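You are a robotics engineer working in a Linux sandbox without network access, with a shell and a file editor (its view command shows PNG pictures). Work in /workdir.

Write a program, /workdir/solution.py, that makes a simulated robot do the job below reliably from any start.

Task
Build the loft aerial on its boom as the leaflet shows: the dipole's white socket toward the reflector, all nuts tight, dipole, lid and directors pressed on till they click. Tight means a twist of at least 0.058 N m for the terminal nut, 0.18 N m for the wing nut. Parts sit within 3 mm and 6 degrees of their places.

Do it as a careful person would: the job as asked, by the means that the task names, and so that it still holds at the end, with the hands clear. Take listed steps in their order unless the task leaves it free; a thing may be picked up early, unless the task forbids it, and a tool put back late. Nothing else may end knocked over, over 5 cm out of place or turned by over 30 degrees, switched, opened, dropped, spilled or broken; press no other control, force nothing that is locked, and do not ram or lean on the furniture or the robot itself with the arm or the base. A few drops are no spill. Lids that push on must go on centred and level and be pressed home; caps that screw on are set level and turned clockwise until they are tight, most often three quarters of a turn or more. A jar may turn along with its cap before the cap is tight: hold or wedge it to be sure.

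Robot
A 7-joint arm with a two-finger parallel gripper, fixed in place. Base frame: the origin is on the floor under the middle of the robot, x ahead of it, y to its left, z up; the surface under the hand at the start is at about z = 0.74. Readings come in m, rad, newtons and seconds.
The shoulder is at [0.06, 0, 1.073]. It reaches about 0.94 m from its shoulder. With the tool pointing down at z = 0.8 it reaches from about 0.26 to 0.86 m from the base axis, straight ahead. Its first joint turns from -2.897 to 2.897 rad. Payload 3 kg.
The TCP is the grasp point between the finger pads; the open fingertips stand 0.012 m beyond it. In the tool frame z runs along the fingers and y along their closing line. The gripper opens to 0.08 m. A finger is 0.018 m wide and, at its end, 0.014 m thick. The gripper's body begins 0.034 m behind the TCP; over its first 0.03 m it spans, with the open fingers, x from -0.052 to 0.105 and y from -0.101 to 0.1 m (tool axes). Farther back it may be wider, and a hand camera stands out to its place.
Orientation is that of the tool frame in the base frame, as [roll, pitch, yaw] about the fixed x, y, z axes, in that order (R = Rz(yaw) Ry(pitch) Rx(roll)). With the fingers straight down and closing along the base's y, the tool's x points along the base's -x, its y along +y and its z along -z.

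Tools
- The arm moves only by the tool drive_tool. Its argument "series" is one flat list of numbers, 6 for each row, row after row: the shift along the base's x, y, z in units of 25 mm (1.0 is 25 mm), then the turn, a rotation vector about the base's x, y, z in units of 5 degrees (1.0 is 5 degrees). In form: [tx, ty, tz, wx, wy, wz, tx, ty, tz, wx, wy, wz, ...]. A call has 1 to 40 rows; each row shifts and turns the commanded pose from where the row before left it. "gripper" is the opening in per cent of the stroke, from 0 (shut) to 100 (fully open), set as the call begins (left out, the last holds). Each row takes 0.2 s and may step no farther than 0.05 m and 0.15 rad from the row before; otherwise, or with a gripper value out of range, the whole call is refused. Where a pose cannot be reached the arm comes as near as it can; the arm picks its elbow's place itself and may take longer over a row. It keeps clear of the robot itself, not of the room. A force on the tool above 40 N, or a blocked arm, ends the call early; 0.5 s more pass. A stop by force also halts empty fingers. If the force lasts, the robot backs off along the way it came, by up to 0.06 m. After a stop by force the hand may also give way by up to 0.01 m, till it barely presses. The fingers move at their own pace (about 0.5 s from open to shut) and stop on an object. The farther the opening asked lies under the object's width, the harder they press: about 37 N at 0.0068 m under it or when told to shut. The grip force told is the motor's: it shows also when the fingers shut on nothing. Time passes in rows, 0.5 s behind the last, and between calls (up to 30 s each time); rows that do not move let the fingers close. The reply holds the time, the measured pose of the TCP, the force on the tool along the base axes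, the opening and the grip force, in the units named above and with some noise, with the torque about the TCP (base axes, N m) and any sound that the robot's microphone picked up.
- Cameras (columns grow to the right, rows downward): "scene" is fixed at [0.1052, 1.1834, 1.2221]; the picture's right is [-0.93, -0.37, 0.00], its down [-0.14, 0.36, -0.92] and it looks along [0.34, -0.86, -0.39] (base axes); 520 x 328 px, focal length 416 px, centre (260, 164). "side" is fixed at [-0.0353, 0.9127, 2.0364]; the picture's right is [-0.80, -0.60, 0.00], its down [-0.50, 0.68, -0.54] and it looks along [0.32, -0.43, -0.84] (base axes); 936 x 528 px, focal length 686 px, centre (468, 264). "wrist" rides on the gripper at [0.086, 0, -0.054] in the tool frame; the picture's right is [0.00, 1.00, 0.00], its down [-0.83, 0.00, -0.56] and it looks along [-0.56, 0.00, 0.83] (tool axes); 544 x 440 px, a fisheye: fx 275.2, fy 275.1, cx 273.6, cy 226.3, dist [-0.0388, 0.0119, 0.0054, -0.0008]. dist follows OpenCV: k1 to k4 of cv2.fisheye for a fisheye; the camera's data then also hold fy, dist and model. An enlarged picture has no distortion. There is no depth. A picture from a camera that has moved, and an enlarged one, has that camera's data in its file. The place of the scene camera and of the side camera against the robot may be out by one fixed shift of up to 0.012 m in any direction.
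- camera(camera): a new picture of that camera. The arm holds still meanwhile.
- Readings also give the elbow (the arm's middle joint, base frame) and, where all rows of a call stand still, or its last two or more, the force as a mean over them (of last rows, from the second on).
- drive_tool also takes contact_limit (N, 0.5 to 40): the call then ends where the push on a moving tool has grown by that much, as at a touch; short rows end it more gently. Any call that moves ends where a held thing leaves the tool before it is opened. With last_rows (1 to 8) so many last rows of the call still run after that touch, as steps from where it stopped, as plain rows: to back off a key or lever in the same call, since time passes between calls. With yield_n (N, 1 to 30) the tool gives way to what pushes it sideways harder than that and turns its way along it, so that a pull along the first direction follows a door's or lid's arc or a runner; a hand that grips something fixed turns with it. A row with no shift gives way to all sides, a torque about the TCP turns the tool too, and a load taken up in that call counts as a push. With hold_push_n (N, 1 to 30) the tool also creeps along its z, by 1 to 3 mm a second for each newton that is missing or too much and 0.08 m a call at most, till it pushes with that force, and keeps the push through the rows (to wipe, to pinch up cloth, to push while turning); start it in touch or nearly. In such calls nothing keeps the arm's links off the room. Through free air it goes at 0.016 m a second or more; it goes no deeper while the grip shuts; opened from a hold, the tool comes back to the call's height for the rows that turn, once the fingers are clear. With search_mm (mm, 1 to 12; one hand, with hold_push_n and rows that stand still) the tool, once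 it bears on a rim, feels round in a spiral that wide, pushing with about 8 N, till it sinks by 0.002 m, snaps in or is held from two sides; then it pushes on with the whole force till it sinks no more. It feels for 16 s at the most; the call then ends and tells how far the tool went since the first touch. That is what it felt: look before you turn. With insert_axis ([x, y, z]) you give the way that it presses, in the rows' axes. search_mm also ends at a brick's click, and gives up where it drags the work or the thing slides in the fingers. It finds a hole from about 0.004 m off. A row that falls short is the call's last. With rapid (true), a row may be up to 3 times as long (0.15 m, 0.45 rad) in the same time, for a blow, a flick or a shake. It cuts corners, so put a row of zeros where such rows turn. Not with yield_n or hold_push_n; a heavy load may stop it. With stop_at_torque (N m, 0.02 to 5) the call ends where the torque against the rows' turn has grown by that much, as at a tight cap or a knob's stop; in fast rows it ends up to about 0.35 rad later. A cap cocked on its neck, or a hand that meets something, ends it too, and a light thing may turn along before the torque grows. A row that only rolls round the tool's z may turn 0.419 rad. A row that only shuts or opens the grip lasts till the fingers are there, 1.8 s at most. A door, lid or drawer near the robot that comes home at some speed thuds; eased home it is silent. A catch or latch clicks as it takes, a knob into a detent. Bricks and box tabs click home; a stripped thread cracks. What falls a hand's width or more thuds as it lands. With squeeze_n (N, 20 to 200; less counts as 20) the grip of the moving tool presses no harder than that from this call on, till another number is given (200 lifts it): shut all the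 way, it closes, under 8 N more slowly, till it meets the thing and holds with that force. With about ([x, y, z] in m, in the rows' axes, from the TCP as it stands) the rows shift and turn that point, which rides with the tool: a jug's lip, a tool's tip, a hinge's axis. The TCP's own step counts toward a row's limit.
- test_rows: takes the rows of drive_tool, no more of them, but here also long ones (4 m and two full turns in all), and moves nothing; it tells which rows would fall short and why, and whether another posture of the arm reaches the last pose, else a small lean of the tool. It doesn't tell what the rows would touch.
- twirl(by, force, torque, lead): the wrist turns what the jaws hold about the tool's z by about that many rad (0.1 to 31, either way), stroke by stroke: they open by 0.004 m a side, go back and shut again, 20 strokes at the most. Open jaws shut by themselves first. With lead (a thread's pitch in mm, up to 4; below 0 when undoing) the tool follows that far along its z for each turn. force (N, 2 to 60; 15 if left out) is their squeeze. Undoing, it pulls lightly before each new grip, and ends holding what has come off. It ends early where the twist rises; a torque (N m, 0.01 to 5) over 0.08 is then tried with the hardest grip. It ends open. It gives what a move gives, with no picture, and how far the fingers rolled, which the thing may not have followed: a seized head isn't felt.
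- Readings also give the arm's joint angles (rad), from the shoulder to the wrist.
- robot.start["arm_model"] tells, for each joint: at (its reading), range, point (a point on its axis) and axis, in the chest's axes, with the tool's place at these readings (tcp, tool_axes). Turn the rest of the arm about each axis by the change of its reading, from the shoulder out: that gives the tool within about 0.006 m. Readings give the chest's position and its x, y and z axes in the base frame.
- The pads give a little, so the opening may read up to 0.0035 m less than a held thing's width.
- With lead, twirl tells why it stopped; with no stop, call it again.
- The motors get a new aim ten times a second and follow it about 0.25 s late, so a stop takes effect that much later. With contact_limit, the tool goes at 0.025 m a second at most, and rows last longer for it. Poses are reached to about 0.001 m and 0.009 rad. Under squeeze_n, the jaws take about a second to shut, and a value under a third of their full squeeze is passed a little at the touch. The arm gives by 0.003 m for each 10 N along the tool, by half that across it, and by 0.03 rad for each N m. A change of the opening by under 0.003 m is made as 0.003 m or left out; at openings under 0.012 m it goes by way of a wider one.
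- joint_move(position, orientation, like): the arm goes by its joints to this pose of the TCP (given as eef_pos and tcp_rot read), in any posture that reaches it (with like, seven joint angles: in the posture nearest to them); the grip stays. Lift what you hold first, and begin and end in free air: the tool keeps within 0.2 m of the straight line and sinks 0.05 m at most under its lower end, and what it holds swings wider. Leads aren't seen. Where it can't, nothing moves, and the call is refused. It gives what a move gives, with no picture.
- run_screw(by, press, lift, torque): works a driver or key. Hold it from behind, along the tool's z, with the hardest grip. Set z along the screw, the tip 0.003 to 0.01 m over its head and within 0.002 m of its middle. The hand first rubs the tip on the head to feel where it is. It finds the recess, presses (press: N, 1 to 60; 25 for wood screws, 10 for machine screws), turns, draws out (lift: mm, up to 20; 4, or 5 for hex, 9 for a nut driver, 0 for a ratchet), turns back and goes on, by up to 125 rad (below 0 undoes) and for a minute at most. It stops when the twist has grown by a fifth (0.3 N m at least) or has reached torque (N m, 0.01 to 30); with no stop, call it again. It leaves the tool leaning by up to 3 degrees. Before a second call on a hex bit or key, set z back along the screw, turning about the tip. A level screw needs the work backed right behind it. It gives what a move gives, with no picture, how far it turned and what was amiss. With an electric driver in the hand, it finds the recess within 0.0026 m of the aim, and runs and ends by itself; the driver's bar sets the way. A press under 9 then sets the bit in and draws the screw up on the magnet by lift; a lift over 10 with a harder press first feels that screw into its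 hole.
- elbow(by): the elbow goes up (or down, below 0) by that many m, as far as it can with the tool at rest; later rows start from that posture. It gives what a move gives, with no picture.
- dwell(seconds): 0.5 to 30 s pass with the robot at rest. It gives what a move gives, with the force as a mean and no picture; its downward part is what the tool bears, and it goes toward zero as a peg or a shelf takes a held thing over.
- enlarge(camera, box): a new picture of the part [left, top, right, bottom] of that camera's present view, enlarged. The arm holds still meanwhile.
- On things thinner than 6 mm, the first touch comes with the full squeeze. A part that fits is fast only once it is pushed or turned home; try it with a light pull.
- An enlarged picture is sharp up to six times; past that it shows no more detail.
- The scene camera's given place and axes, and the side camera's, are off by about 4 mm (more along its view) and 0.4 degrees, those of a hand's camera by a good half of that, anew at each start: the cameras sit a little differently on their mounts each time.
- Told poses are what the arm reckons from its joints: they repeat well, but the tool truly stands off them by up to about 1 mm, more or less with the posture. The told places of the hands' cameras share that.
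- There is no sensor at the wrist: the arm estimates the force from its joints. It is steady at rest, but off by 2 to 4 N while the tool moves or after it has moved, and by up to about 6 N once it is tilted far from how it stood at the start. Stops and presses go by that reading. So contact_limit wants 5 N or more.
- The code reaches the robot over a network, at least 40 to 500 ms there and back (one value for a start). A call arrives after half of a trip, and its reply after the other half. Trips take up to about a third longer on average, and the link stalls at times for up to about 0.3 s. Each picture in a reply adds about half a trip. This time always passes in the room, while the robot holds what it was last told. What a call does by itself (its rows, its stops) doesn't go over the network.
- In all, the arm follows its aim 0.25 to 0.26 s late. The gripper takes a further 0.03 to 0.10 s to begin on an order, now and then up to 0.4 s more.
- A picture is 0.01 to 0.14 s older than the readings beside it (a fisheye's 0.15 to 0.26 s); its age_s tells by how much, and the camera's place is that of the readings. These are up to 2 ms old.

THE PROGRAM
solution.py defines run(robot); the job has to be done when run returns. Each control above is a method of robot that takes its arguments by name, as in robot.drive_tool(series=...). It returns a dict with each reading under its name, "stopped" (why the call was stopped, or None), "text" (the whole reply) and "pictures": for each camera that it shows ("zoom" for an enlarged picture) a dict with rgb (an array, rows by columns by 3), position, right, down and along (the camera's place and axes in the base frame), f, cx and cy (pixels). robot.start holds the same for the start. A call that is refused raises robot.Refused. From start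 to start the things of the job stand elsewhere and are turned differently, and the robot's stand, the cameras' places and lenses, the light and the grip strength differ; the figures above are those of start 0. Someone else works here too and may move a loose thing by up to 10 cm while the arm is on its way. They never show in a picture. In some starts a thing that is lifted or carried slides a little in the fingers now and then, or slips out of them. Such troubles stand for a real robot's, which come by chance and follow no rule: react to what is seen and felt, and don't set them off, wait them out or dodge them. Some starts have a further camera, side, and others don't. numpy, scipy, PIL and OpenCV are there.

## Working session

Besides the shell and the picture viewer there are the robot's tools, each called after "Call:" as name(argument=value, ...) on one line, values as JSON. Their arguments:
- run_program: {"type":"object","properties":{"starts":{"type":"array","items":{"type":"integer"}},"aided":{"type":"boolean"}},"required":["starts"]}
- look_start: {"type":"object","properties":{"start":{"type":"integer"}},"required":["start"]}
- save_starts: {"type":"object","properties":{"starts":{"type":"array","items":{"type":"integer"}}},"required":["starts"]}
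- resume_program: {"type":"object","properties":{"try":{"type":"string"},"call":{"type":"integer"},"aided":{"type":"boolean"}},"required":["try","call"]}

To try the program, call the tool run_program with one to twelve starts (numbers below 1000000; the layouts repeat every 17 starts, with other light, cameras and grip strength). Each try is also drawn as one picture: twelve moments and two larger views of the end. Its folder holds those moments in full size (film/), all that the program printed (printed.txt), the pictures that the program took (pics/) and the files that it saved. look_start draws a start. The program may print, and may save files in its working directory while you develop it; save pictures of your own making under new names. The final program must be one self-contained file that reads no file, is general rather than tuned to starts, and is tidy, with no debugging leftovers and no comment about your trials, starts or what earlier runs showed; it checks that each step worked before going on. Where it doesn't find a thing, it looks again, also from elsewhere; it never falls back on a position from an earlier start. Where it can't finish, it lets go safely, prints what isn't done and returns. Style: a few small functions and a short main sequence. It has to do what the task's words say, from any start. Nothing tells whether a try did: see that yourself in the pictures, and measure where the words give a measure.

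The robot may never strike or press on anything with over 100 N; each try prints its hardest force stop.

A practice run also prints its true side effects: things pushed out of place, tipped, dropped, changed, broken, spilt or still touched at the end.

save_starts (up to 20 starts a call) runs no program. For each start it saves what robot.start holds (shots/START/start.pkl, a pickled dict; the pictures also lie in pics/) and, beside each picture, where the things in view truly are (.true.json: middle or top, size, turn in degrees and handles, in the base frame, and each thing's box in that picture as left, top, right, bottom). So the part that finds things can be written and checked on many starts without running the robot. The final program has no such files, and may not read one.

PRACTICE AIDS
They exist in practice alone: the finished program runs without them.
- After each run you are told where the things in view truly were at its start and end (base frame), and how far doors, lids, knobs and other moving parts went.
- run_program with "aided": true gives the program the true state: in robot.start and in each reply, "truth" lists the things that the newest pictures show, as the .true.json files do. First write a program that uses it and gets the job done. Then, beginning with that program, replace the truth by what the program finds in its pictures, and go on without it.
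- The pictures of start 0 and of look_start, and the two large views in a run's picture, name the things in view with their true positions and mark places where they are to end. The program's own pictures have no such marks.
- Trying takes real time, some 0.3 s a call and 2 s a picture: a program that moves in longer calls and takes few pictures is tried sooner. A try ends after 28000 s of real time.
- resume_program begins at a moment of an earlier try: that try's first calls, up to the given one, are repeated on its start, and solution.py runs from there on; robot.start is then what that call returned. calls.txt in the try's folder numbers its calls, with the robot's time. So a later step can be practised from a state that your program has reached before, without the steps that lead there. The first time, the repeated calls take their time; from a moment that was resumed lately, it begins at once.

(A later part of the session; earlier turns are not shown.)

```bash
cd /workdir && cat src/e_bench.py src/f_find.py
```

```text
# ---------------------------------------------------------------- keeping clear of things

WALL_X, WALL_Y, TABLE_FRONT = 0.845, 0.50, -0.22
TRAVEL_HEIGHTS = (0.04, 0.08, 0.13, 0.18, 0.24, 0.31, 0.38, 0.46)


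class Part:
    """A part's pose is None while it is not known, and its grasp is None unless it is in the hand."""

    def __init__(self, kind):
        self.kind, self.shape, self.pose, self.grasp, self.mounted = kind, kind.shape, None, None, False
        self.failures, self.source, self.last_spot, self.tumbled = [], None, None, False

    middle = property(lambda self: apply(self.pose, self.kind.middle))

    def lose(self, spot):
        self.pose, self.grasp, self.mounted, self.last_spot = None, None, False, spot

    def setbacks(self, tool):
        """The cost of trying again near poses of the tool that have failed: too high after two failures."""
        count = sum(distance < 0.008 and angle < 12 for distance, angle in (gap(tool, T) for T in self.failures))
        return (0.0, 2.0, np.inf)[min(count, 2)]


class Bench:
    """What is known to stand where, in the base frame. Part n is meant for step n."""

    def __init__(self, boom):
        self.boom, self.leaflet, self.parts = boom, None, [Part(kind) for kind, _ in STEPS]
        self.in_work = None

    @property
    def table(self):
        """The boom's frame, let down onto the table."""
        return self.boom @ shift(z=-BOOM_HEIGHT)

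    def seat(self, part):
        return self.boom @ STEPS[self.parts.index(part)][1]

    def loose(self):
        return [part for part in self.parts if part.pose is not None and not part.mounted]

    def missing(self):
        return [part for part in self.parts if part.pose is None]

    def things(self, without=None):
        known = [(BOOM, self.boom), (LEAFLET, self.leaflet)]
        known += [(part.shape, part.pose) for part in self.parts if part is not without]
        return [(shape, pose) for shape, pose in known if pose is not None]

    def room(self, without=None):
        return Room(self.table, self.things(without), 0.1 if self.missing() else 0.008)

    def room_ahead(self, part):
        """The room as it will be when the part's step comes."""
        earlier = self.parts[:self.parts.index(part)]
        later = [(other.shape, other.pose) for other in self.parts[len(earlier) + 1:] if other.pose is not None]
        return Room(self.table, self.things()[:2] + later + [(other.shape, self.seat(other)) for other in earlier])


class Room:
    """Tells how much room the hand, its load and the forearm have among some things."""

    def __init__(self, table, things, headroom=0.008):
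        self.table, self.to_table, self.headroom = table, inv(table), headroom
        self.cloud = np.vstack([apply(pose, shape.cloud) for shape, pose in things]).astype(np.float32)
        self.tree = cKDTree(self.cloud)

    def over_table(self, shape, T):
        return apply(self.to_table @ T, shape.corners)[:, 2].min()

    def around(self, shape, T, most=0.02):
        to_walls = ((WALL_X, WALL_Y) - apply(self.to_table @ T, shape.corners)[:, :2]).min()
        return min(to_walls, shape.clearance((self.cloud - np.float32(T[:3, 3])) @ np.float32(T[:3, :3]), most))

    def forearm_clear(self, kinematics, postures):
        """For each posture, whether the balls that stand for the arm's links keep clear."""
        tools, axes, joints = kinematics.forward(postures)
        wrist, along, across = joints[:, 5], axes[:, 4], axes[:, 5]
        spots = np.stack([tools[:, :3] @ (0, 0, -0.19, 1), tools[:, :3] @ (0, 0, -0.255, 1), wrist, wrist + 0.075 * across,
                          wrist + 0.055 * across - 0.11 * along, wrist - 0.22 * along, joints[:, 3]], 1)
        x, y, z = apply(self.to_table, spots).transpose(2, 0, 1)
        return (np.minimum.reduce([WALL_X - x, WALL_Y - y, z, self.tree.query(spots)[0]]) > 0.08).all(1)

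    def passable(self, bodies, poses, margin):
        """Whether the bodies, each a shape with its pose in the tool, keep a margin at all the tool's poses."""
        return all(self.around(shape, T @ held, margin) >= margin for T in poses for shape, held in bodies)


def raised(T, z):
    return shift(z=max(0.0, z - T[2, 3])) @ T


def travel(arm, room, goal, posture, load=()):
    """Takes the hand to a pose in free air, by the lowest way that is clear."""
    kinematics, bodies = arm.kinematics, [(hand_shape(round(arm.opening / MM)), np.eye(4)), *load]
    for height in TRAVEL_HEIGHTS:
        first, last = raised(arm.aim, room.table[2, 3] + height), raised(goal, room.table[2, 3] + height)
        ends, reached = kinematics.solve(np.array([first, last]), [arm.joints, posture], 12)
        postures = np.linspace(*ends, 2 + int(np.abs((ends[1] - ends[0]) * (3, 3, 2, 2, 1, 1, 1)).max() / 0.1))
        middle = list(kinematics.forward(postures)[0])
        lowest = min(room.over_table(shape, T @ held) for T in middle for shape, held in bodies)
        if lowest > room.headroom and room.passable(bodies, middle, 0.012) and room.forearm_clear(kinematics, postures).all():
            break
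    if not arm.move(*thinned([arm.aim] + middle + [goal])[1:-1]):
        raise Trouble("the hand was stopped on its way")
    with contextlib.suppress(Trouble):
        for posture in np.linspace(arm.joints, ends[1], 1 + int(np.abs(arm.joints - ends[1]).max() / 0.3 + 0.2))[1:]:
            arm.swing(middle[-1], posture)
    if arm.reading["stopped"] or not arm.move(goal):
        raise Trouble("the hand was stopped on its way")


def thinned(poses):
    """Leaves out the poses that lie close to the one before."""
    kept = poses[:2]
    for T, following in zip(poses[2:-2], poses[3:-1]):
        distance, angle = gap(kept[-1], following)
        if distance > 0.045 or angle > 8:
            kept.append(T)
    return kept + poses[-2:]


def viewpoint(arm, room, target, distance, side, blockers):
    """A reachable, clear pose from which the camera sees the target, as nearly from that side as
    may be, with its posture."""
    lens = arm.mount @ turn(X, 10) @ shift(z=distance)
    poses = np.array([T @ shift(*-lens[:3, 3]) for yaw in range(0, 360, 20) for lean in (-55, -45, -34, -24, -10, 10)
                      for T in [pointing_down(target, yaw, lean)]])
    postures, reached = arm.kinematics.postures(poses)
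    eyes = (poses @ arm.mount)[:, :3, 3]
    off_side = np.arccos(np.clip((eyes - target) @ side / distance / np.linalg.norm(side), -1, 1))
    cost = 3 * off_side + 0.3 * np.abs(postures - arm.joints).sum(1) + arm.kinematics.strain(postures)
    for shape, T in blockers:
        if np.linalg.norm(apply(T, shape.corners) - target, axis=1).min() < 0.3:
            cost += [3 * shape.hides(apply(inv(T), [target]), apply(inv(T), eye), 0.012)[0] for eye in eyes]
    reached &= room.forearm_clear(arm.kinematics, postures)
    for i in np.flatnonzero(reached)[np.argsort(cost[reached])]:
        if room.passable([(hand_shape(80), np.eye(4))], [poses[i], shift(z=0.05) @ poses[i]], 0.02):
            return poses[i], postures[i]
    raise Trouble("the camera cannot get a sight of the place")


# ---------------------------------------------------------------- finding things

def spot_boom(view, height):
    """The best place in a wide view for a bright bar of the boom's length: (score, pose)."""
    grey = np.log(view.smooth.min(2) + 10)
    cells = np.arange(-0.6, 0.6, 0.003)
    along = np.r_[[-0.5] * 10, [1.0] * 171, [-0.5] * 10].astype(np.float32) / 171
    best = (0.0, None)
    for yaw in np.arange(0, 180, 1.0):
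        frame = shift(*view.camera[:2, 3], height) @ turn(Z, yaw)
        level = view.top_view(grey, frame, cells)
        sides = np.maximum(np.roll(level, 6, 0), np.roll(level, -6, 0))
        ridge = np.clip((level - sides) / 0.5, 0, 1) * (np.minimum(np.roll(level, 8, 0), np.roll(level, -8, 0)) > 0)
        score = cv2.sepFilter2D(ridge, -1, along, np.ones(3, np.float32) / 3, borderType=cv2.BORDER_CONSTANT)
        row, column = np.unravel_index(score.argmax(), score.shape)
        if score[row, column] > best[0]:
            best = score[row, column], frame @ shift(cells[column], cells[row])
    return best


def find_boom(arm):
    """Looks over the table from high up, first where the fixed camera is aimed. The stud's end of
    the boom is the one on the robot's left."""
    scene = camera_pose(arm.robot.start["pictures"]["scene"])
    aimed_at = scene[:3, 3] + scene[:3, 2] * (TABLE_Z - scene[2, 3]) / scene[2, 2]
    for offset in (15, 40, -5, 65, 25, 5):
        bearing = heading(aimed_at) + offset
        goal = pointing_down(apply(turn(Z, bearing), (0.6, 0, 1.22)), bearing, -15)
        arm.swing(goal, arm.kinematics.postures(goal[None])[0][0])
        view = arm.picture((70, 30, 474, 300))
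        score, middle = spot_boom(view, TABLE_Z + BOOM_HEIGHT)
        if score > 0.85:
            boom = middle @ turn(Z, 180 * (np.cross(middle[:3, 3], middle[:3, 0])[2] > 0)) @ shift(-0.198)
            values, _ = fit(lambda at: [(view, BOOM, on_table(boom, at), view.fingers())], (0.01, 0.01, 1e-5, 0.02), (8, 4, 2, 1))
            return on_table(boom, values)
    raise Trouble("the boom was not found")


def on_table(T, values):
    """The pose shifted along the base's axes and turned about the upright through it."""
    return shift(*(T[:3, 3] + values[:3])) @ turn(Z, np.degrees(values[3])) @ shift(*-T[:3, 3]) @ T


def calibrate(arm, bench):
    """Finds the boom's pose and the camera's true place on the hand, from pictures of the fingers
    and of the boom with the hand rolled three ways."""
    views = []
    for x, rolls in ((0.05, (1.2, -0.9, -3.0)), (0.35, (-3.0, -0.9, 1.2))):
        spot = apply(bench.boom, (x, -0.02, 0.22))
        posture = arm.kinematics.postures(pointing_down(spot, heading(spot))[None])[0][0]
        for posture[6] in rolls:
            arm.swing(arm.kinematics.forward(posture[None])[0][0], posture)
            views.append(arm.look(apply(bench.boom, [(x - 0.11, 0, 0), (x + 0.11, 0, 0)]), 0.02))
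    fingers = [arm.look(apply(arm.tool, (0, 0.047 * s, 0)), 0.02) for s in SIDES]

    def scene(values):
        for view in views + fingers:
            view.camera = view.told @ nudge(values[4:])
        boom = on_table(bench.boom, values)
        return ([(view, BOOM, boom, view.fingers()) for view in views]
                + [(view, FINGER, T, []) for view in fingers for _, T in view.fingers()])

    spread = (0.01, 0.01, 0.00015, 0.02) + (0.004,) * 3 + (0.005,) * 3
    values, _ = fit(lambda values: scene(values)[:len(views)], spread, (5, 3, 1.5, 0.7))
    values, share = fit(scene, spread, (1.5, 0.7, 0.3, 0.15, 0.1), values)
    bench.boom, arm.correction = on_table(bench.boom, values), nudge(values[4:])
    arm.table_colour = np.median([view.middle_colour for view in views], axis=0)
    return share


class Sighting:
    """A place where a kind of part explains a picture's colours: over an area (m2) in all, and so
    well (up to 1) for the share of it that is in sight. Its edges are the share that was found, and
    its weight is what all that speaks for it."""

    def __init__(self, kind, pose, area, quality, in_sight):
        self.kind, self.pose, self.area, self.quality, self.in_sight = kind, pose, area, quality, in_sight
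        self.edges = self.weight = 0.0

    sure = property(lambda self: self.in_sight > 0.5 and self.edges > 0.5 and self.quality + self.edges > 1.15)


def stencil(kind, T, eye, frame, cells):
    """The part as the eye sees it against the frame's plane, in three layers: the faces of its own
    colour, its tubes, and a rim round it where its colour should not be."""
    labels, eye, T = np.zeros((len(cells),) * 2, np.uint8), apply(inv(frame), eye), inv(frame) @ T
    solids = [(apply(T, solid), LOOKS_LIKE.get(c, c)) for solid, c in zip(kind.shape.solids, kind.shape.colours)]
    for points, colour in sorted(solids, key=lambda solid: solid[0][:, 2].max() - (solid[1] == "mirror")):
        cast = eye[:2] + (points[:, :2] - eye[:2]) * eye[2] / np.maximum(eye[2] - points[:, 2:], 0.01)
        fill(labels, (cast - cells[0]) / (cells[1] - cells[0]), {kind.colour: 1, "tube": 2}.get(colour, 3))
    rim = cv2.dilate(labels, np.ones((7, 7))).astype(bool) & (labels == 0)
    return np.dstack([labels == 1, labels == 2, rim]).astype(np.float32)


def search(view, open_sight, table, kind, rest, spot, reach):
    """The best turn and place, within a reach of a spot, for a kind of part in one of its rests."""
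    cell = np.clip(kind.radius / 45, 0.5 * MM, 5 * MM)
    own, grey = view.colour(kind.colour), view.colour("light")
    evidence = np.dstack([2 * own - 1, 1.3 * grey - 0.3, -own, np.ones_like(own)]) * open_sight[..., None]
    frame = shift(*spot[:2], table[2, 3] + 0.01)
    slant = np.linalg.norm((view.eye - spot)[:2]) / (view.eye - spot)[2]
    size = int((kind.radius + slant * (kind.shape.high - kind.shape.low)[2]) / cell) + 4
    slack = int(reach / cell) + 1
    laid = view.top_view(evidence, frame, cell * np.arange(-size - slack, size + slack + 1))
    colours, sight = np.ascontiguousarray(laid[..., :3]), laid[..., 3]

    def attempt(yaw):
        T = shift(*spot[:2], table[2, 3]) @ turn(Z, yaw) @ rest
        layers = stencil(kind, T, view.eye, frame, cell * np.arange(-size, size + 1))
        scores = cv2.matchTemplate(colours, layers, cv2.TM_CCORR)
        row, column = np.unravel_index(scores.argmax(), scores.shape)
        body = layers[..., 0] + 0.6 * layers[..., 1]
        seen = (body * sight[row:row + len(body), column:column + len(body)]).sum()
        return Sighting(kind, shift(cell * (column - slack), cell * (row - slack)) @ T, scores.max() * cell ** 2,
                        scores.max() / (seen + 1), seen / (body.sum() + 1))

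    tries = {yaw: attempt(yaw) for yaw in range(0, 360 // (len(kind.twins) if abs(rest[2, 2]) > 0.99 else 1), 10)}
    best = sorted(tries, key=lambda yaw: -tries[yaw].area)[:4]
    return max([tries[best[0]]] + [attempt(yaw + step) for yaw in best for step in (-5, -2.5, 2.5, 5)],
               key=lambda sighting: sighting.area)


def about_middle(kind, T, values):
    """The pose shifted and turned about the part's middle, along and about the base's axes."""
    middle = apply(T, kind.middle)
    return shift(*middle) @ nudge(values) @ shift(*-middle) @ T


def upright(T):
    return bool(T[2, 2] > 0.94)


def refine(view, kind, T, blockers, reach=3.0, rise=0.05):
    """Fits a part that rests on the table to the view's edges, within a reach along the table and a
    rise across it (mm). A lying wing nut may have rolled on to a wing; it is told as lying level."""
    def pose(values):
        return about_middle(kind, T, np.r_[values[:3], 0, 0, values[3]]) @ turn(Z, np.degrees(values[4]))

    rolls = (0, -0.3, 0.3) if kind is WING_NUT and abs(T[2, 2]) < 0.5 else (0,)
    spread = (reach * MM, reach * MM, rise * MM, 0.1, max(rolls) + 1e-4)
    values, share = max((fit(lambda at: [(view, kind.shape, pose(at), view.hand() + blockers)], spread,
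                             np.geomspace(reach / 2, 0.35, 4), (0, 0, 0, 0, roll)) for roll in rolls), key=lambda found: found[1])
    if len(rolls) > 1: log('   roll', np.degrees(values[4]), share)
    return pose(values * (1, 1, 0, 1, 0)), share


def identify(view, bench, others, candidates, spot, reach):
    """The likeliest sighting near a spot of one of the candidates, each a kind in one of its rests."""
    open_sight = view.uncovered(others + view.hand())
    sightings = [search(view, open_sight, bench.table, kind, rest, spot, reach + 0.4 * kind.radius) for kind, rest in candidates]
    most = max(sighting.area * (sighting.in_sight > 0.5) for sighting in sightings)
    for sighting in sightings:
        if sighting.area > 0.7 * most and sighting.quality > 0.25:
            kind = sighting.kind
            sighting.pose, sighting.edges = refine(view, kind, sighting.pose, others, max(3.0, 40 * kind.radius))
            sighting.weight = sighting.area * (sighting.edges - 0.5) * len(outline(view, kind.shape, sighting.pose, others))
    log('   hyp', [(s.kind.name[:3], round(np.degrees(np.arccos(np.clip(s.pose[2, 2], -1, 1)))), round(float(s.area * 1e4), 1), round(float(s.quality), 2), round(s.edges, 2), round(float(s.weight * 1e2), 1)) for s in sightings if s.edges])
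    return max(sightings, key=lambda sighting: (sighting.sure, sighting.weight))


def candidates(kinds, parts):
    """The kinds in their usual rests, and in the others too if one of the parts may have tumbled."""
    tumbled = {part.kind for part in parts if part.tumbled}
    return [(kind, rest) for kind in kinds for rest in kind.rests[:None if kind in tumbled else kind.usual]]


def spot_leaflet(view, bench):
    """The leaflet's pose as a wide view shows it, or None."""
    spot, open_sight = apply(bench.table, (0.2, 0.29, 0)), view.uncovered(bench.things() + view.hand())
    for reach in (0.14, 0.06, 0.03, 0.02):
        found = search(view, open_sight, bench.table, SHEET, SHEET.rests[0], spot, reach)
        spot = apply(found.pose, SHEET.middle) * (1, 1, 0) + spot * Z
    pose, share = refine(view, SHEET, found.pose, bench.things(), 10.0)
    log('leaflet', found.quality, found.in_sight, share, check(SHEET, pose))
    return pose if found.quality > 0.6 and found.in_sight > 0.6 and share > 0.6 else None


def on_bench(bench, kind, points):
    """Whether the middle of such a part may be at the points. The large ones may reach over to
    the next table, which holds other things."""
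    x, y, _ = apply(inv(bench.table), points).T
    return (x > (-0.5 if kind.radius > 0.1 else -0.35)) & (x < WALL_X - 0.01) & (y > TABLE_FRONT) & (y < WALL_Y - 0.01)


def patches(view, bench, kind):
    """The middles of the unexplained patches of a kind's colour, the largest first."""
    cell, frame = 0.002, bench.table @ shift(0.2, 0.0, 0.01)
    cells = np.arange(-0.7, 0.7, cell)
    laid = view.top_view(view.colour(kind.colour) * view.uncovered(bench.things() + view.hand()), frame, cells)
    _, _, stats, middles = cv2.connectedComponentsWithStats(np.uint8(cv2.GaussianBlur(laid, (0, 0), 1.0) > 0.5))
    areas = stats[1:, cv2.CC_STAT_AREA] * cell ** 2
    spots = apply(frame, np.c_[middles[1:] * cell + cells[0], np.zeros(len(areas))])
    likely = (areas > 0.0035 * kind.radius) & on_bench(bench, kind, spots)
    return spots[likely][np.argsort(-areas[likely])]


def in_view(view, part, blockers):
    """The share of a part that a view should show."""
    points = apply(part.pose, part.shape.cloud)
    shown = view.shows(view.project(points))
    for shape, T in view.hand() + blockers:
        shown[shown] = ~shape.hides(apply(inv(T), points[shown]), apply(inv(T), view.eye))
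    return shown.mean()


def notice(view, bench):
    """Forgets the loose parts that the view shows to be gone, and finds in it those that are missing."""
    for part in bench.loose():
        others = bench.things(part)
        if in_view(view, part, others) > 0.7:
            pose, share = refine(view, part.kind, part.pose, others)
            if share <= 0.5: log('FORGET', part.kind.name, share, check(part.kind, part.pose))
            part.pose = pose
            if share <= 0.5:
                part.lose(part.middle)
    for kinds in LOOK_ALIKES:
        tried = []
        while len(tried) < 10 and (missing := {part.kind: part for part in bench.missing() if part.kind in kinds}):
            spots = [spot for spot in patches(view, bench, kinds[-1]) if all(np.linalg.norm(spot - t) > 0.01 for t in tried)]
            if not spots:
                break
            tried.append(spots[0])
            found = identify(view, bench, bench.things(), candidates(kinds, bench.missing()), spots[0], 0.008)
            log('   try', found.kind.name, found.sure, found.quality, found.in_sight, found.edges, apply(inv(bench.table), spots[0])[:2])
            if found.sure and found.kind in missing and on_bench(bench, found.kind, apply(found.pose, found.kind.middle)):
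                missing[found.kind].pose = found.pose
                log('found', found.kind.name, found.quality, found.in_sight, found.edges, check(found.kind, found.pose))
```

```bash
cd /workdir && cat src/g_plan.py src/h_handle.py
```

```text
# ---------------------------------------------------------------- choosing grasps and places

STANDOFF, TIP_GAP, MARGINS = 0.035, 1.2 * MM, (7 * MM, 2.5 * MM)
FREE_X, FREE_Y = (-0.285, 0.76), (-0.195, 0.26)
ELBOW_ROOM = Shape([("air", post(0, 0, (0, 1), 130))], 2.0)
CARRY_LEANS, TURN_LEANS = (0, -18, 16, -30, 32, -40, -50), (-52, -48, -25, 0, 30, 34)


class Station:
    """A pose of the tool at the work with the arm's posture, and the ways from there into free air
    for the hand with its load and for the empty hand."""

    def __init__(self, tool, posture, laden, empty):
        self.tool, self.posture, self.laden, self.empty = tool, posture, laden, empty

    def follow(self, values):
        """Shifts and turns the station along with its part."""
        change = on_table(self.tool, values) @ inv(self.tool)
        self.tool, self.laden, self.empty = change @ self.tool, change @ self.laden, change @ self.empty


class Grasp:
    """The tool's pose in a part's frame, and the opening to come and go with. A grasp may meet its
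    hold askew by a twist; the part then turns somewhat as the fingers close."""

    def __init__(self, hold, tool, cost, margin, twist=0):
        self.hold, self.tool, self.cost, self.margin, self.twist = hold, tool, cost, margin, twist
        self.opening = min(0.08, hold.span(twist) + 0.004 + 1.2 * margin)
        self.hand = hand_shape(round(self.opening / MM))

    def fits(self, part, closing_hand):
        points = apply(inv(self.tool), part.shape.cloud)
        return all(hand.clearance(points, MM) > 0 for hand in (self.hand, closing_hand))


def set_on(room, shape, T):
    return shift(z=-room.over_table(shape, T)) @ T


def grasps_at(room, part, pose, leans, margin, holds=None, askew=False):
    """The ways of putting the hand to the part's holds that clear the table and the part itself:
    square to them, or askew in directions taken from the boom's."""
    grasps = []
    for hold, side in itertools.product(holds or part.kind.holds, SIDES):
        across = side * pose[:3, :3] @ hold.axis
        twists = wrap(heading(room.table[:3, 0]) - heading(across) + np.arange(0, 360, 15)) if askew else [0]
        for twist, lean in itertools.product(twists, leans):
            if abs(across[2]) > 0.3 or abs(twist) > 48 or hold.span(twist) > 0.074:
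                continue
            hand = hand_shape(round(hold.span(twist) / MM) + 2)
            tool = pointing_down(apply(pose, hold.point), heading(across) - 90 + twist, lean)
            rise = max(0.0, TIP_GAP - room.over_table(hand, tool))
            off_middle = np.linalg.norm((hold.point - part.kind.middle)[:2])
            cost = abs(lean) / 40 + abs(twist) / 10 + off_middle / 0.04 + rise / 0.01
            grasp = Grasp(hold, inv(pose) @ shift(z=rise) @ tool, cost, margin, twist)
            if rise <= hold.slack and grasp.fits(part, hand):
                grasps.append(grasp)
    return grasps


def way_out(room, tool, hand, margin, sideways=False, load=None, beside=None):
    """The shortest clear way between a pose at the work and one with open air above, or None. A
    part, given as its shape with its pose, may go along as a load or stay beside the hand."""
    checks = [(room, [(hand, np.eye(4))], margin)]
    if beside:
        checks.append((Room(room.table, [beside]), [(hand, np.eye(4))], 0.0))
    if not all(among.passable(bodies, [tool], least) for among, bodies, least in checks):
        return None
    if load:
        checks.append((room, [(load[0], inv(tool) @ load[1])], 0.5 * MM))
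    bearings = np.r_[heading(tool[:3, 1]) + (90, 270), heading(room.table[:3, 0]) + np.arange(0, 360, 45)]
    steps = [np.zeros(3), -0.025 * tool[:3, 2]][::1 if load else -1]
    steps += [length * turn(Z, angle)[:3, 0] for length in (0.03, 0.06, 0.1, 0.15) * sideways for angle in bearings]
    lift = 3 * MM * Z * bool(load)
    for step in steps:
        way = [shift(*offset) @ tool for offset in (lift, step + lift, step + (STANDOFF - step[2]) * Z)]
        poses = between(way[0], way[1], 0.005) + between(way[1], way[2], 0.005) + between(way[2], shift(z=0.13) @ way[2], 0.012)
        if all(among.passable(bodies, poses[::-1], least) for among, bodies, least in checks):
            return way
    return None


def reachable(kinematics, room, tools, costs=0.0):
    """Index and posture for those of the tool's poses that the arm can take, the easiest first."""
    if len(tools):
        postures, reached = kinematics.postures(np.array(tools))
        reached &= room.forearm_clear(kinematics, postures)
        costs = np.where(reached, kinematics.strain(postures) + costs, np.inf)
        yield from ((i, postures[i]) for i in np.argsort(costs) if costs[i] < np.inf)


def pickups(kinematics, room, part, pose, grasps, sideways=True):
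    """Those of the grasps that can be made and left with the part, best first, each with its station."""
    tools = [pose @ grasp.tool for grasp in grasps]
    costs = [grasp.cost + part.setbacks(tool) for grasp, tool in zip(grasps, tools)]
    for i, posture in reachable(kinematics, room, tools, costs):
        grasp, tool = grasps[i], tools[i]
        empty = way_out(room, tool, grasp.hand, grasp.margin, sideways, beside=(part.shape, pose))
        if laden := empty and way_out(room, tool, grasp.hand, grasp.margin, sideways, load=(part.shape, pose)):
            yield grasp, Station(tool, posture, laden, empty)


def plan_mount(kinematics, bench, room, part, pose, margin):
    """A firm grasp for an upright part with its station at the table, and its pose on the seat with
    the arm's posture there; or None."""
    firm = [hold for hold in part.kind.holds if hold.firm]
    for grasp, source in pickups(kinematics, room, part, pose, grasps_at(room, part, pose, [0], margin, firm) * upright(pose)):
        seats = bench.seat(part) @ part.kind.twins
        for i, posture in sorted(reachable(kinematics, room, seats @ grasp.tool), key=lambda found: abs(found[1][6] + 1.3)):
            if way_out(room, seats[i] @ grasp.tool, hand_shape(round(grasp.hold.width / MM) + 3), 0.3 * MM):
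                return grasp, source, seats[i], posture
    return None


def turns_to(room, part, pose, rest, margin):
    """Grasps by which a part can be turned so nearly into another of its rests that it falls into
    it, each with its pose as it is set down and as it then settles. The board falls flat from far."""
    found, up = {}, pose[:3, :3] @ rest[2, :3]
    tilts = np.array([4, 8, 12] + [55, 68] * (part.kind is BOARD and upright(rest)))
    for grasp in grasps_at(room, part, pose, TURN_LEANS, margin):
        axis = (pose @ grasp.tool)[:3, 1]
        angle = np.degrees(np.arctan2(np.cross(up, Z) @ axis, up[2]))
        for tilt in np.sign(angle) * tilts if abs(axis @ up) < 0.3 else ():
            tipped, settled = (set_on(room, part.shape, about_middle(part.kind, pose, np.r_[0, 0, 0, axis * np.radians(by)]))
                               for by in (angle - tilt, angle))
            tool = tipped @ grasp.tool
            fingertips = apply(room.to_table @ tool, box((-0.009, 0.009), (0,), (0.012,)))[:, 2].min()
            rise = max(0.0, TIP_GAP - fingertips)
            new = Grasp(grasp.hold, inv(tipped) @ shift(z=rise) @ tool, grasp.cost + abs(tilt) / 8 + tool[2, 2], margin)
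            lowest = min(room.over_table(new.hand, T @ new.tool) for T in (pose, tipped))
            if tool[2, 2] < -0.5 and rise <= new.hold.slack and lowest > 0.8 * TIP_GAP and new.fits(part, new.hand):
                found[new] = tipped, settled
                break
    return found


def places(rooms, part, pose, near):
    """Moves of a pose to free places on the table, by a shift and a turn about the upright, each
    with its cost. Roomy places away from tall things and near to a point come first."""
    cell, table, middle = 0.005, rooms[0].table, apply(pose, part.kind.middle)
    local = apply(inv(table), np.vstack([room.cloud for room in rooms]))
    xs, ys = (np.arange(low, high, cell) for low, high in (FREE_X, FREE_Y))

    def distances(points):
        free = np.uint8(np.histogram2d(*points[:, :2].T, bins=(xs, ys))[0] == 0)
        grid = cell * cv2.distanceTransform(free, cv2.DIST_L2, 3).T
        return lambda spots: cv2.remap(grid, np.float32((spots[..., :2] - (xs[0], ys[0])) / cell), None, cv2.INTER_NEAREST)

    from_things, from_tall_things = distances(local), distances(local[(local[:, 2] > 0.045) & (local[:, 2] < 0.15)])
    spots = np.stack(np.meshgrid(xs[::4], ys[::4], [0.0]), -1).reshape(-1, 3)
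    points = apply(table, spots)
    spot_costs = (np.maximum(0, 0.12 - from_tall_things(spots[None])[0]) / 0.025 + np.linalg.norm(points - near, axis=1) / 0.25
                  + np.maximum(0, np.abs(np.linalg.norm(points[:, :2], axis=1) - 0.56) - 0.15) / 0.04)
    footprint = (apply(pose, part.shape.cloud[::len(part.shape.cloud) // 60 + 1]) - middle) @ table[:3, :3]
    found = []
    for yaw in range(-180, 180, 20):
        gaps = from_things(spots[:, None] + apply(turn(Z, yaw), footprint)).min(1)
        costs = spot_costs + np.maximum(0, 0.05 - gaps) / 0.015 + abs(yaw) / 240
        found += [(cost, yaw, *point[:2]) for cost, point in zip(costs[gaps > 0.015], points[gaps > 0.015])]
    for cost, yaw, x, y in sorted(found):
        yield cost, shift(x, y) @ turn(Z, yaw) @ shift(*-middle[:2])


def plan_place(kinematics, rooms, part, grasp, tipped, settled, near, leads_on):
    """A station for setting the held part down so that the work leads on from there, and the
    part's pose there; or None."""
    moves, tried = places(rooms, part, settled, near), []
    for batch in filter(None, (list(itertools.islice(moves, 300)) for _ in range(10))):
        tools = [move @ tipped @ grasp.tool for _, move in batch]
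        for i, posture in reachable(kinematics, rooms[0], tools, [cost for cost, _ in batch]):
            pose = batch[i][1] @ settled
            if len(tried) > 30 or any(distance < 0.045 and angle < 30 for distance, angle in (gap(pose, T) for T in tried)):
                continue
            held = part.shape, batch[i][1] @ tipped
            if laden := way_out(rooms[0], tools[i], grasp.hand, MARGINS[0] + 3 * MM, load=held):
                empty = way_out(rooms[0], tools[i], grasp.hand, MARGINS[0], beside=held)
                if empty and leads_on(pose):
                    return Station(tools[i], posture, laden, empty), pose
                tried.append(pose)
    return None


def plan_shift(kinematics, rooms, part, turns, leads_on):
    """A grasp with its stations for taking the part to a place from which the work leads on, and
    the part's pose there; or None. Turns maps each grasp to two poses, as turns_to does."""
    for grasp, source in itertools.islice(pickups(kinematics, rooms[0], part, part.pose, list(turns)), 4):
        if found := plan_place(kinematics, rooms, part, grasp, *turns[grasp], source.laden[-1][:3, 3], leads_on):
            return grasp, source, *found
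    return None


def plan_preparation(kinematics, bench, part, away_from=None):
    """The next move toward the part's standing upright where it can be taken for mounting."""
    room, ahead, pose, roomy = bench.room(part), bench.room_ahead(part), part.pose, MARGINS[0] + 2 * MM
    rooms = [room, ahead] + ([Room(room.table, [(ELBOW_ROOM, shift(*away_from.middle))])] if away_from else [])

    def better_rests(T):
        return [rest for rest in part.kind.rests if rest[2, 2] > T[2, 2] + 0.02]

    def leads_on(T):
        if upright(T):
            return plan_mount(kinematics, bench, ahead, part, T, roomy)
        return any(any(pickups(kinematics, ahead, part, T, list(turns_to(ahead, part, T, rest, roomy)), False))
                   for rest in better_rests(T))

    def options():
        for rest, margin in itertools.product(better_rests(pose), MARGINS):
            yield turns_to(room, part, pose, rest, margin)
        for askew, margin in itertools.product((False, True), MARGINS):
            yield dict.fromkeys(grasps_at(room, part, pose, CARRY_LEANS, margin, askew=askew), (pose, pose))

    return next(filter(None, (plan_shift(kinematics, rooms, part, turns, leads_on) for turns in options())), None)


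def plan_progress(kinematics, bench, part):
    """The part with the plan of its preparation or, if it is hemmed in, a neighbour with a plan for moving it away."""
    for other in sorted(bench.loose(), key=lambda other: (other is not part, np.linalg.norm(other.middle - part.middle))):
        if np.linalg.norm(other.middle - part.middle) < other.kind.radius + part.kind.radius + 0.1:
            if plan := plan_preparation(kinematics, bench, other, None if other is part else part):
                return other, plan
    return part, None


def stays_in_reach(kinematics, bench, part):
    """Whether the part can still be lifted straight up when its step comes."""
    ahead = bench.room_ahead(part)
    return any(pickups(kinematics, ahead, part, part.pose, grasps_at(ahead, part, part.pose, CARRY_LEANS, MARGINS[0]), False))


# ---------------------------------------------------------------- looking for parts

def look_at(arm, bench, spot, reach, distance, side=Z, part=None):
    """A picture of a spot's surroundings, taken from a side given in the boom's axes."""
    room = bench.room()
    travel(arm, room, *viewpoint(arm, room, spot, distance, bench.table[:3, :3] @ side, bench.things(part)))
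    return arm.look(spot, reach)


def find_leaflet(arm, bench):
    for side in ((0, -0.5, 1), (-0.4, -0.4, 1), (0.4, -0.4, 1), (0, -0.2, 1)):
        view = look_at(arm, bench, apply(bench.table, (0.2, 0.2, 0.08)), 0.33, 0.55, side)
        if (pose := spot_leaflet(view, bench)) is not None:
            return pose
    raise Trouble("the leaflet was not found")


def survey(arm, bench, wanted, near=None):
    """Looks for the wanted parts: round a spot, then over the whole table from above, then from the sides."""
    slants = ((0, -0.6, 1), (0.5, 0.3, 1), (-0.5, 0.3, 1))
    looks = [(near, 0.17, 0.33, side) for side in (Z, *slants) if near is not None]
    looks += [(apply(bench.table, (x, y, 0)), 0.24, 0.45, Z)
              for x, y in ((0.55, -0.05), (0.55, 0.17), (0.2, 0.12), (0.2, -0.07), (-0.15, -0.05), (-0.17, 0.17))]
    looks += [(apply(bench.table, (x, y, 0)), 0.17, 0.33, side)
              for side in slants for x in (-0.25, -0.02, 0.2, 0.42, 0.65) for y in (-0.08, 0.14)]
    for look in looks:
        if all(part.pose is not None for part in wanted):
            return
        view = look_at(arm, bench, *look)
        notice(view, bench)
        log('survey', len(VIEWS) - 1, 'missing', [part.kind.name for part in bench.missing()])


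def locate(arm, bench, part):
    """Measures a loose part from close by, and looks for it if it is not where it was."""
    kind = part.kind
    for side in (Z, (0, -0.5, 1), (0.4, 0.3, 1), (-0.4, 0.3, 1), Z)[part.tumbled:]:
        if part.pose is None:
            survey(arm, bench, [part], part.last_spot)
        if part.pose is None:
            break
        view = look_at(arm, bench, part.middle, kind.radius + 0.03, 0.17 + kind.radius, side, part)
        alike = next(kinds for kinds in LOOK_ALIKES if kind in kinds)
        found = identify(view, bench, bench.things(part), candidates(alike, [part]), part.middle, 0.02)
        log('locate', len(VIEWS) - 1, kind.name, 'as', found.kind.name, found.sure, 'q', found.quality, 'sight', found.in_sight, 'edges', found.edges, 'moved', np.linalg.norm(apply(found.pose, found.kind.middle) - part.middle) * 1000, 'up', found.pose[2, 2], check(found.kind, found.pose))
        if found.sure and found.kind is kind:
            part.pose, part.tumbled = found.pose, part.tumbled and not upright(found.pose)
            return
        part.lose(part.middle)
        notice(view, bench)
    raise Trouble(f"the {kind.name} was not found")


def corners(part, pose):
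    return apply(pose, box(*zip(part.shape.low, part.shape.high)))


# ---------------------------------------------------------------- taking and putting down

def holding(arm, grasp):
    """Whether the fingers press on something about as wide as the hold."""
    narrowest, widest = max(0.3 * MM, grasp.hold.width - 4.5 * MM), grasp.hold.span(grasp.twist) + 2 * MM
    return narrowest < arm.opening < widest and arm.reading["grip_force"] > 5


def level_wings(arm, room, grasp, source):
    """Rolls a lying wing nut level by lowering the fingertips on to its wings."""
    over = shift(z=0.015) @ source.tool
    if room.passable([(grasp.hand, np.eye(4))], [over], MM) and arm.move(*source.empty[-2:0:-1], over, contact_limit=8):
        arm.grip(0.019)
        arm.move(shift(z=0.008) @ source.tool, over, step=0.002, contact_limit=6)
        arm.grip(grasp.opening)


def take(arm, bench, part, grasp, source):
    """Looks at the part once more from just above, grips it and lifts it."""
    kind, bench.in_work = part.kind, part
    part.failures.append(source.tool)
    arm.grip(grasp.opening)
    travel(arm, bench.room(), source.empty[-1], source.posture)
    pose, share = refine(arm.look(corners(part, part.pose), 0.006), kind, part.pose, bench.things(part), 2.0, 1.5)
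    log('standoff', len(VIEWS) - 1, share, (pose - part.pose)[:3, 3] * 1000, gap(pose, part.pose)[1], check(part.kind, pose))
    if share < 0.5:
        raise Trouble(f"the {kind.name} is not where it was")
    source.follow(np.r_[(pose @ grasp.tool - source.tool)[:2, 3], 0, rotvec(pose @ inv(part.pose))[2]])
    part.pose = pose
    if kind is WING_NUT and abs(pose[2, 2]) < 0.5 and grasp.hold.axis is X:
        level_wings(arm, bench.room(part), grasp, source)
    if arm.move(*source.empty[-2::-1], contact_limit=8):
        arm.settle(source.tool, contact_limit=8)
    if gap(arm.tool, source.tool)[0] > 2.5 * MM:
        arm.move(*source.empty[1:], contact_limit=12)
        raise Trouble(f"the fingers were stopped short of the {kind.name}")
    if not arm.grip(0, squeeze_n=60):
        arm.move(shift(z=MM) @ arm.aim)
        arm.grip(0)
    grasp.tool = inv(pose) @ arm.tool
    log('gripped', arm.opening * 1000, grasp.hold.width * 1000, (arm.tool - source.tool)[:3, 3] * 1000)
    if not holding(arm, grasp):
        let_go(arm, part, grasp, source, pose)
        raise Trouble(f"the grip on the {kind.name} missed")
    part.grasp, part.source = grasp, source
    if not arm.move(*source.laden, step=0.01, contact_limit=12) or not holding(arm, grasp):
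        raise Trouble(f"the {kind.name} did not come up with the hand")
    part.failures.clear()


def let_go(arm, part, grasp, station, pose):
    arm.grip(grasp.opening)
    part.pose, part.grasp = pose, None
    back = inv(station.tool) @ arm.tool
    arm.move(*(T @ back for T in station.empty[1:]), contact_limit=12)


def carry(arm, bench, part, goal, posture):
    travel(arm, bench.room(part), goal, posture, [(part.shape, inv(part.grasp.tool))])
    if not holding(arm, part.grasp):
        raise Trouble(f"the {part.kind.name} has left the fingers")


def lower(arm, station):
    """Lowers what the hand holds to a station at the table, and tells how far short of it it stopped."""
    if arm.move(*station.laden[-2::-1], contact_limit=8):
        arm.move(station.tool, step=0.002, contact_limit=6)
    log('down', (arm.tool - station.tool)[:3, 3] * 1000)
    return gap(arm.tool, station.tool)[0]


def prepare(arm, bench, part):
    """Makes one move toward the part's standing upright where it can be taken for mounting."""
    moved, plan = plan_progress(arm.kinematics, bench, part)
    if moved is not part:
        locate(arm, bench, moved)
        plan = plan_preparation(arm.kinematics, bench, moved, part)
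    if not plan:
        part.failures.clear()
        raise Trouble(f"the hand cannot get at the {part.kind.name}")
    grasp, source, target, settled = plan
    log('PREP', moved.kind.name, 'hold', moved.kind.holds.index(grasp.hold), 'twist', grasp.twist, 'margin', grasp.margin, 'lean', np.degrees(np.arcsin(-source.tool[2, 0])), np.degrees(np.arcsin(-target.tool[2, 0])), 'to', apply(inv(bench.table), settled[:3, 3])[:2], 'tilt', np.degrees(np.arccos(np.clip([moved.pose[2, 2], settled[2, 2]], -1, 1))).round())
    take(arm, bench, moved, grasp, source)
    carry(arm, bench, moved, target.laden[-1], target.posture)
    short = lower(arm, target)
    if short < 0.025:
        let_go(arm, moved, grasp, target, settled)
    if short > 0.005:
        raise Trouble(f"the {moved.kind.name} touched down early")


def recover(arm, bench):
    """Gets the hand free and empty after trouble, and looks for the part that was in work. If the
    hand still holds it, it first goes back to where it was taken."""
    part, spot = bench.in_work, np.r_[arm.tool[:2, 3], bench.table[2, 3]]
    if part and part.grasp and arm.opening > 0.3 * MM:
        arm.move(raised(arm.aim, min(arm.aim[2, 3] + 0.04, bench.boom[2, 3] + 0.08)), contact_limit=15)
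        travel(arm, bench.room(part), part.source.laden[-1], part.source.posture, [(part.shape, inv(part.grasp.tool))])
        lower(arm, part.source)
        let_go(arm, part, part.grasp, part.source, part.pose)
    if part:
        part.lose(spot if part.grasp or part.pose is None else part.middle)
        part.tumbled = True
    arm.move(shift(z=0.04) @ arm.aim, contact_limit=15)
    if part:
        survey(arm, bench, [part], part.last_spot)
```

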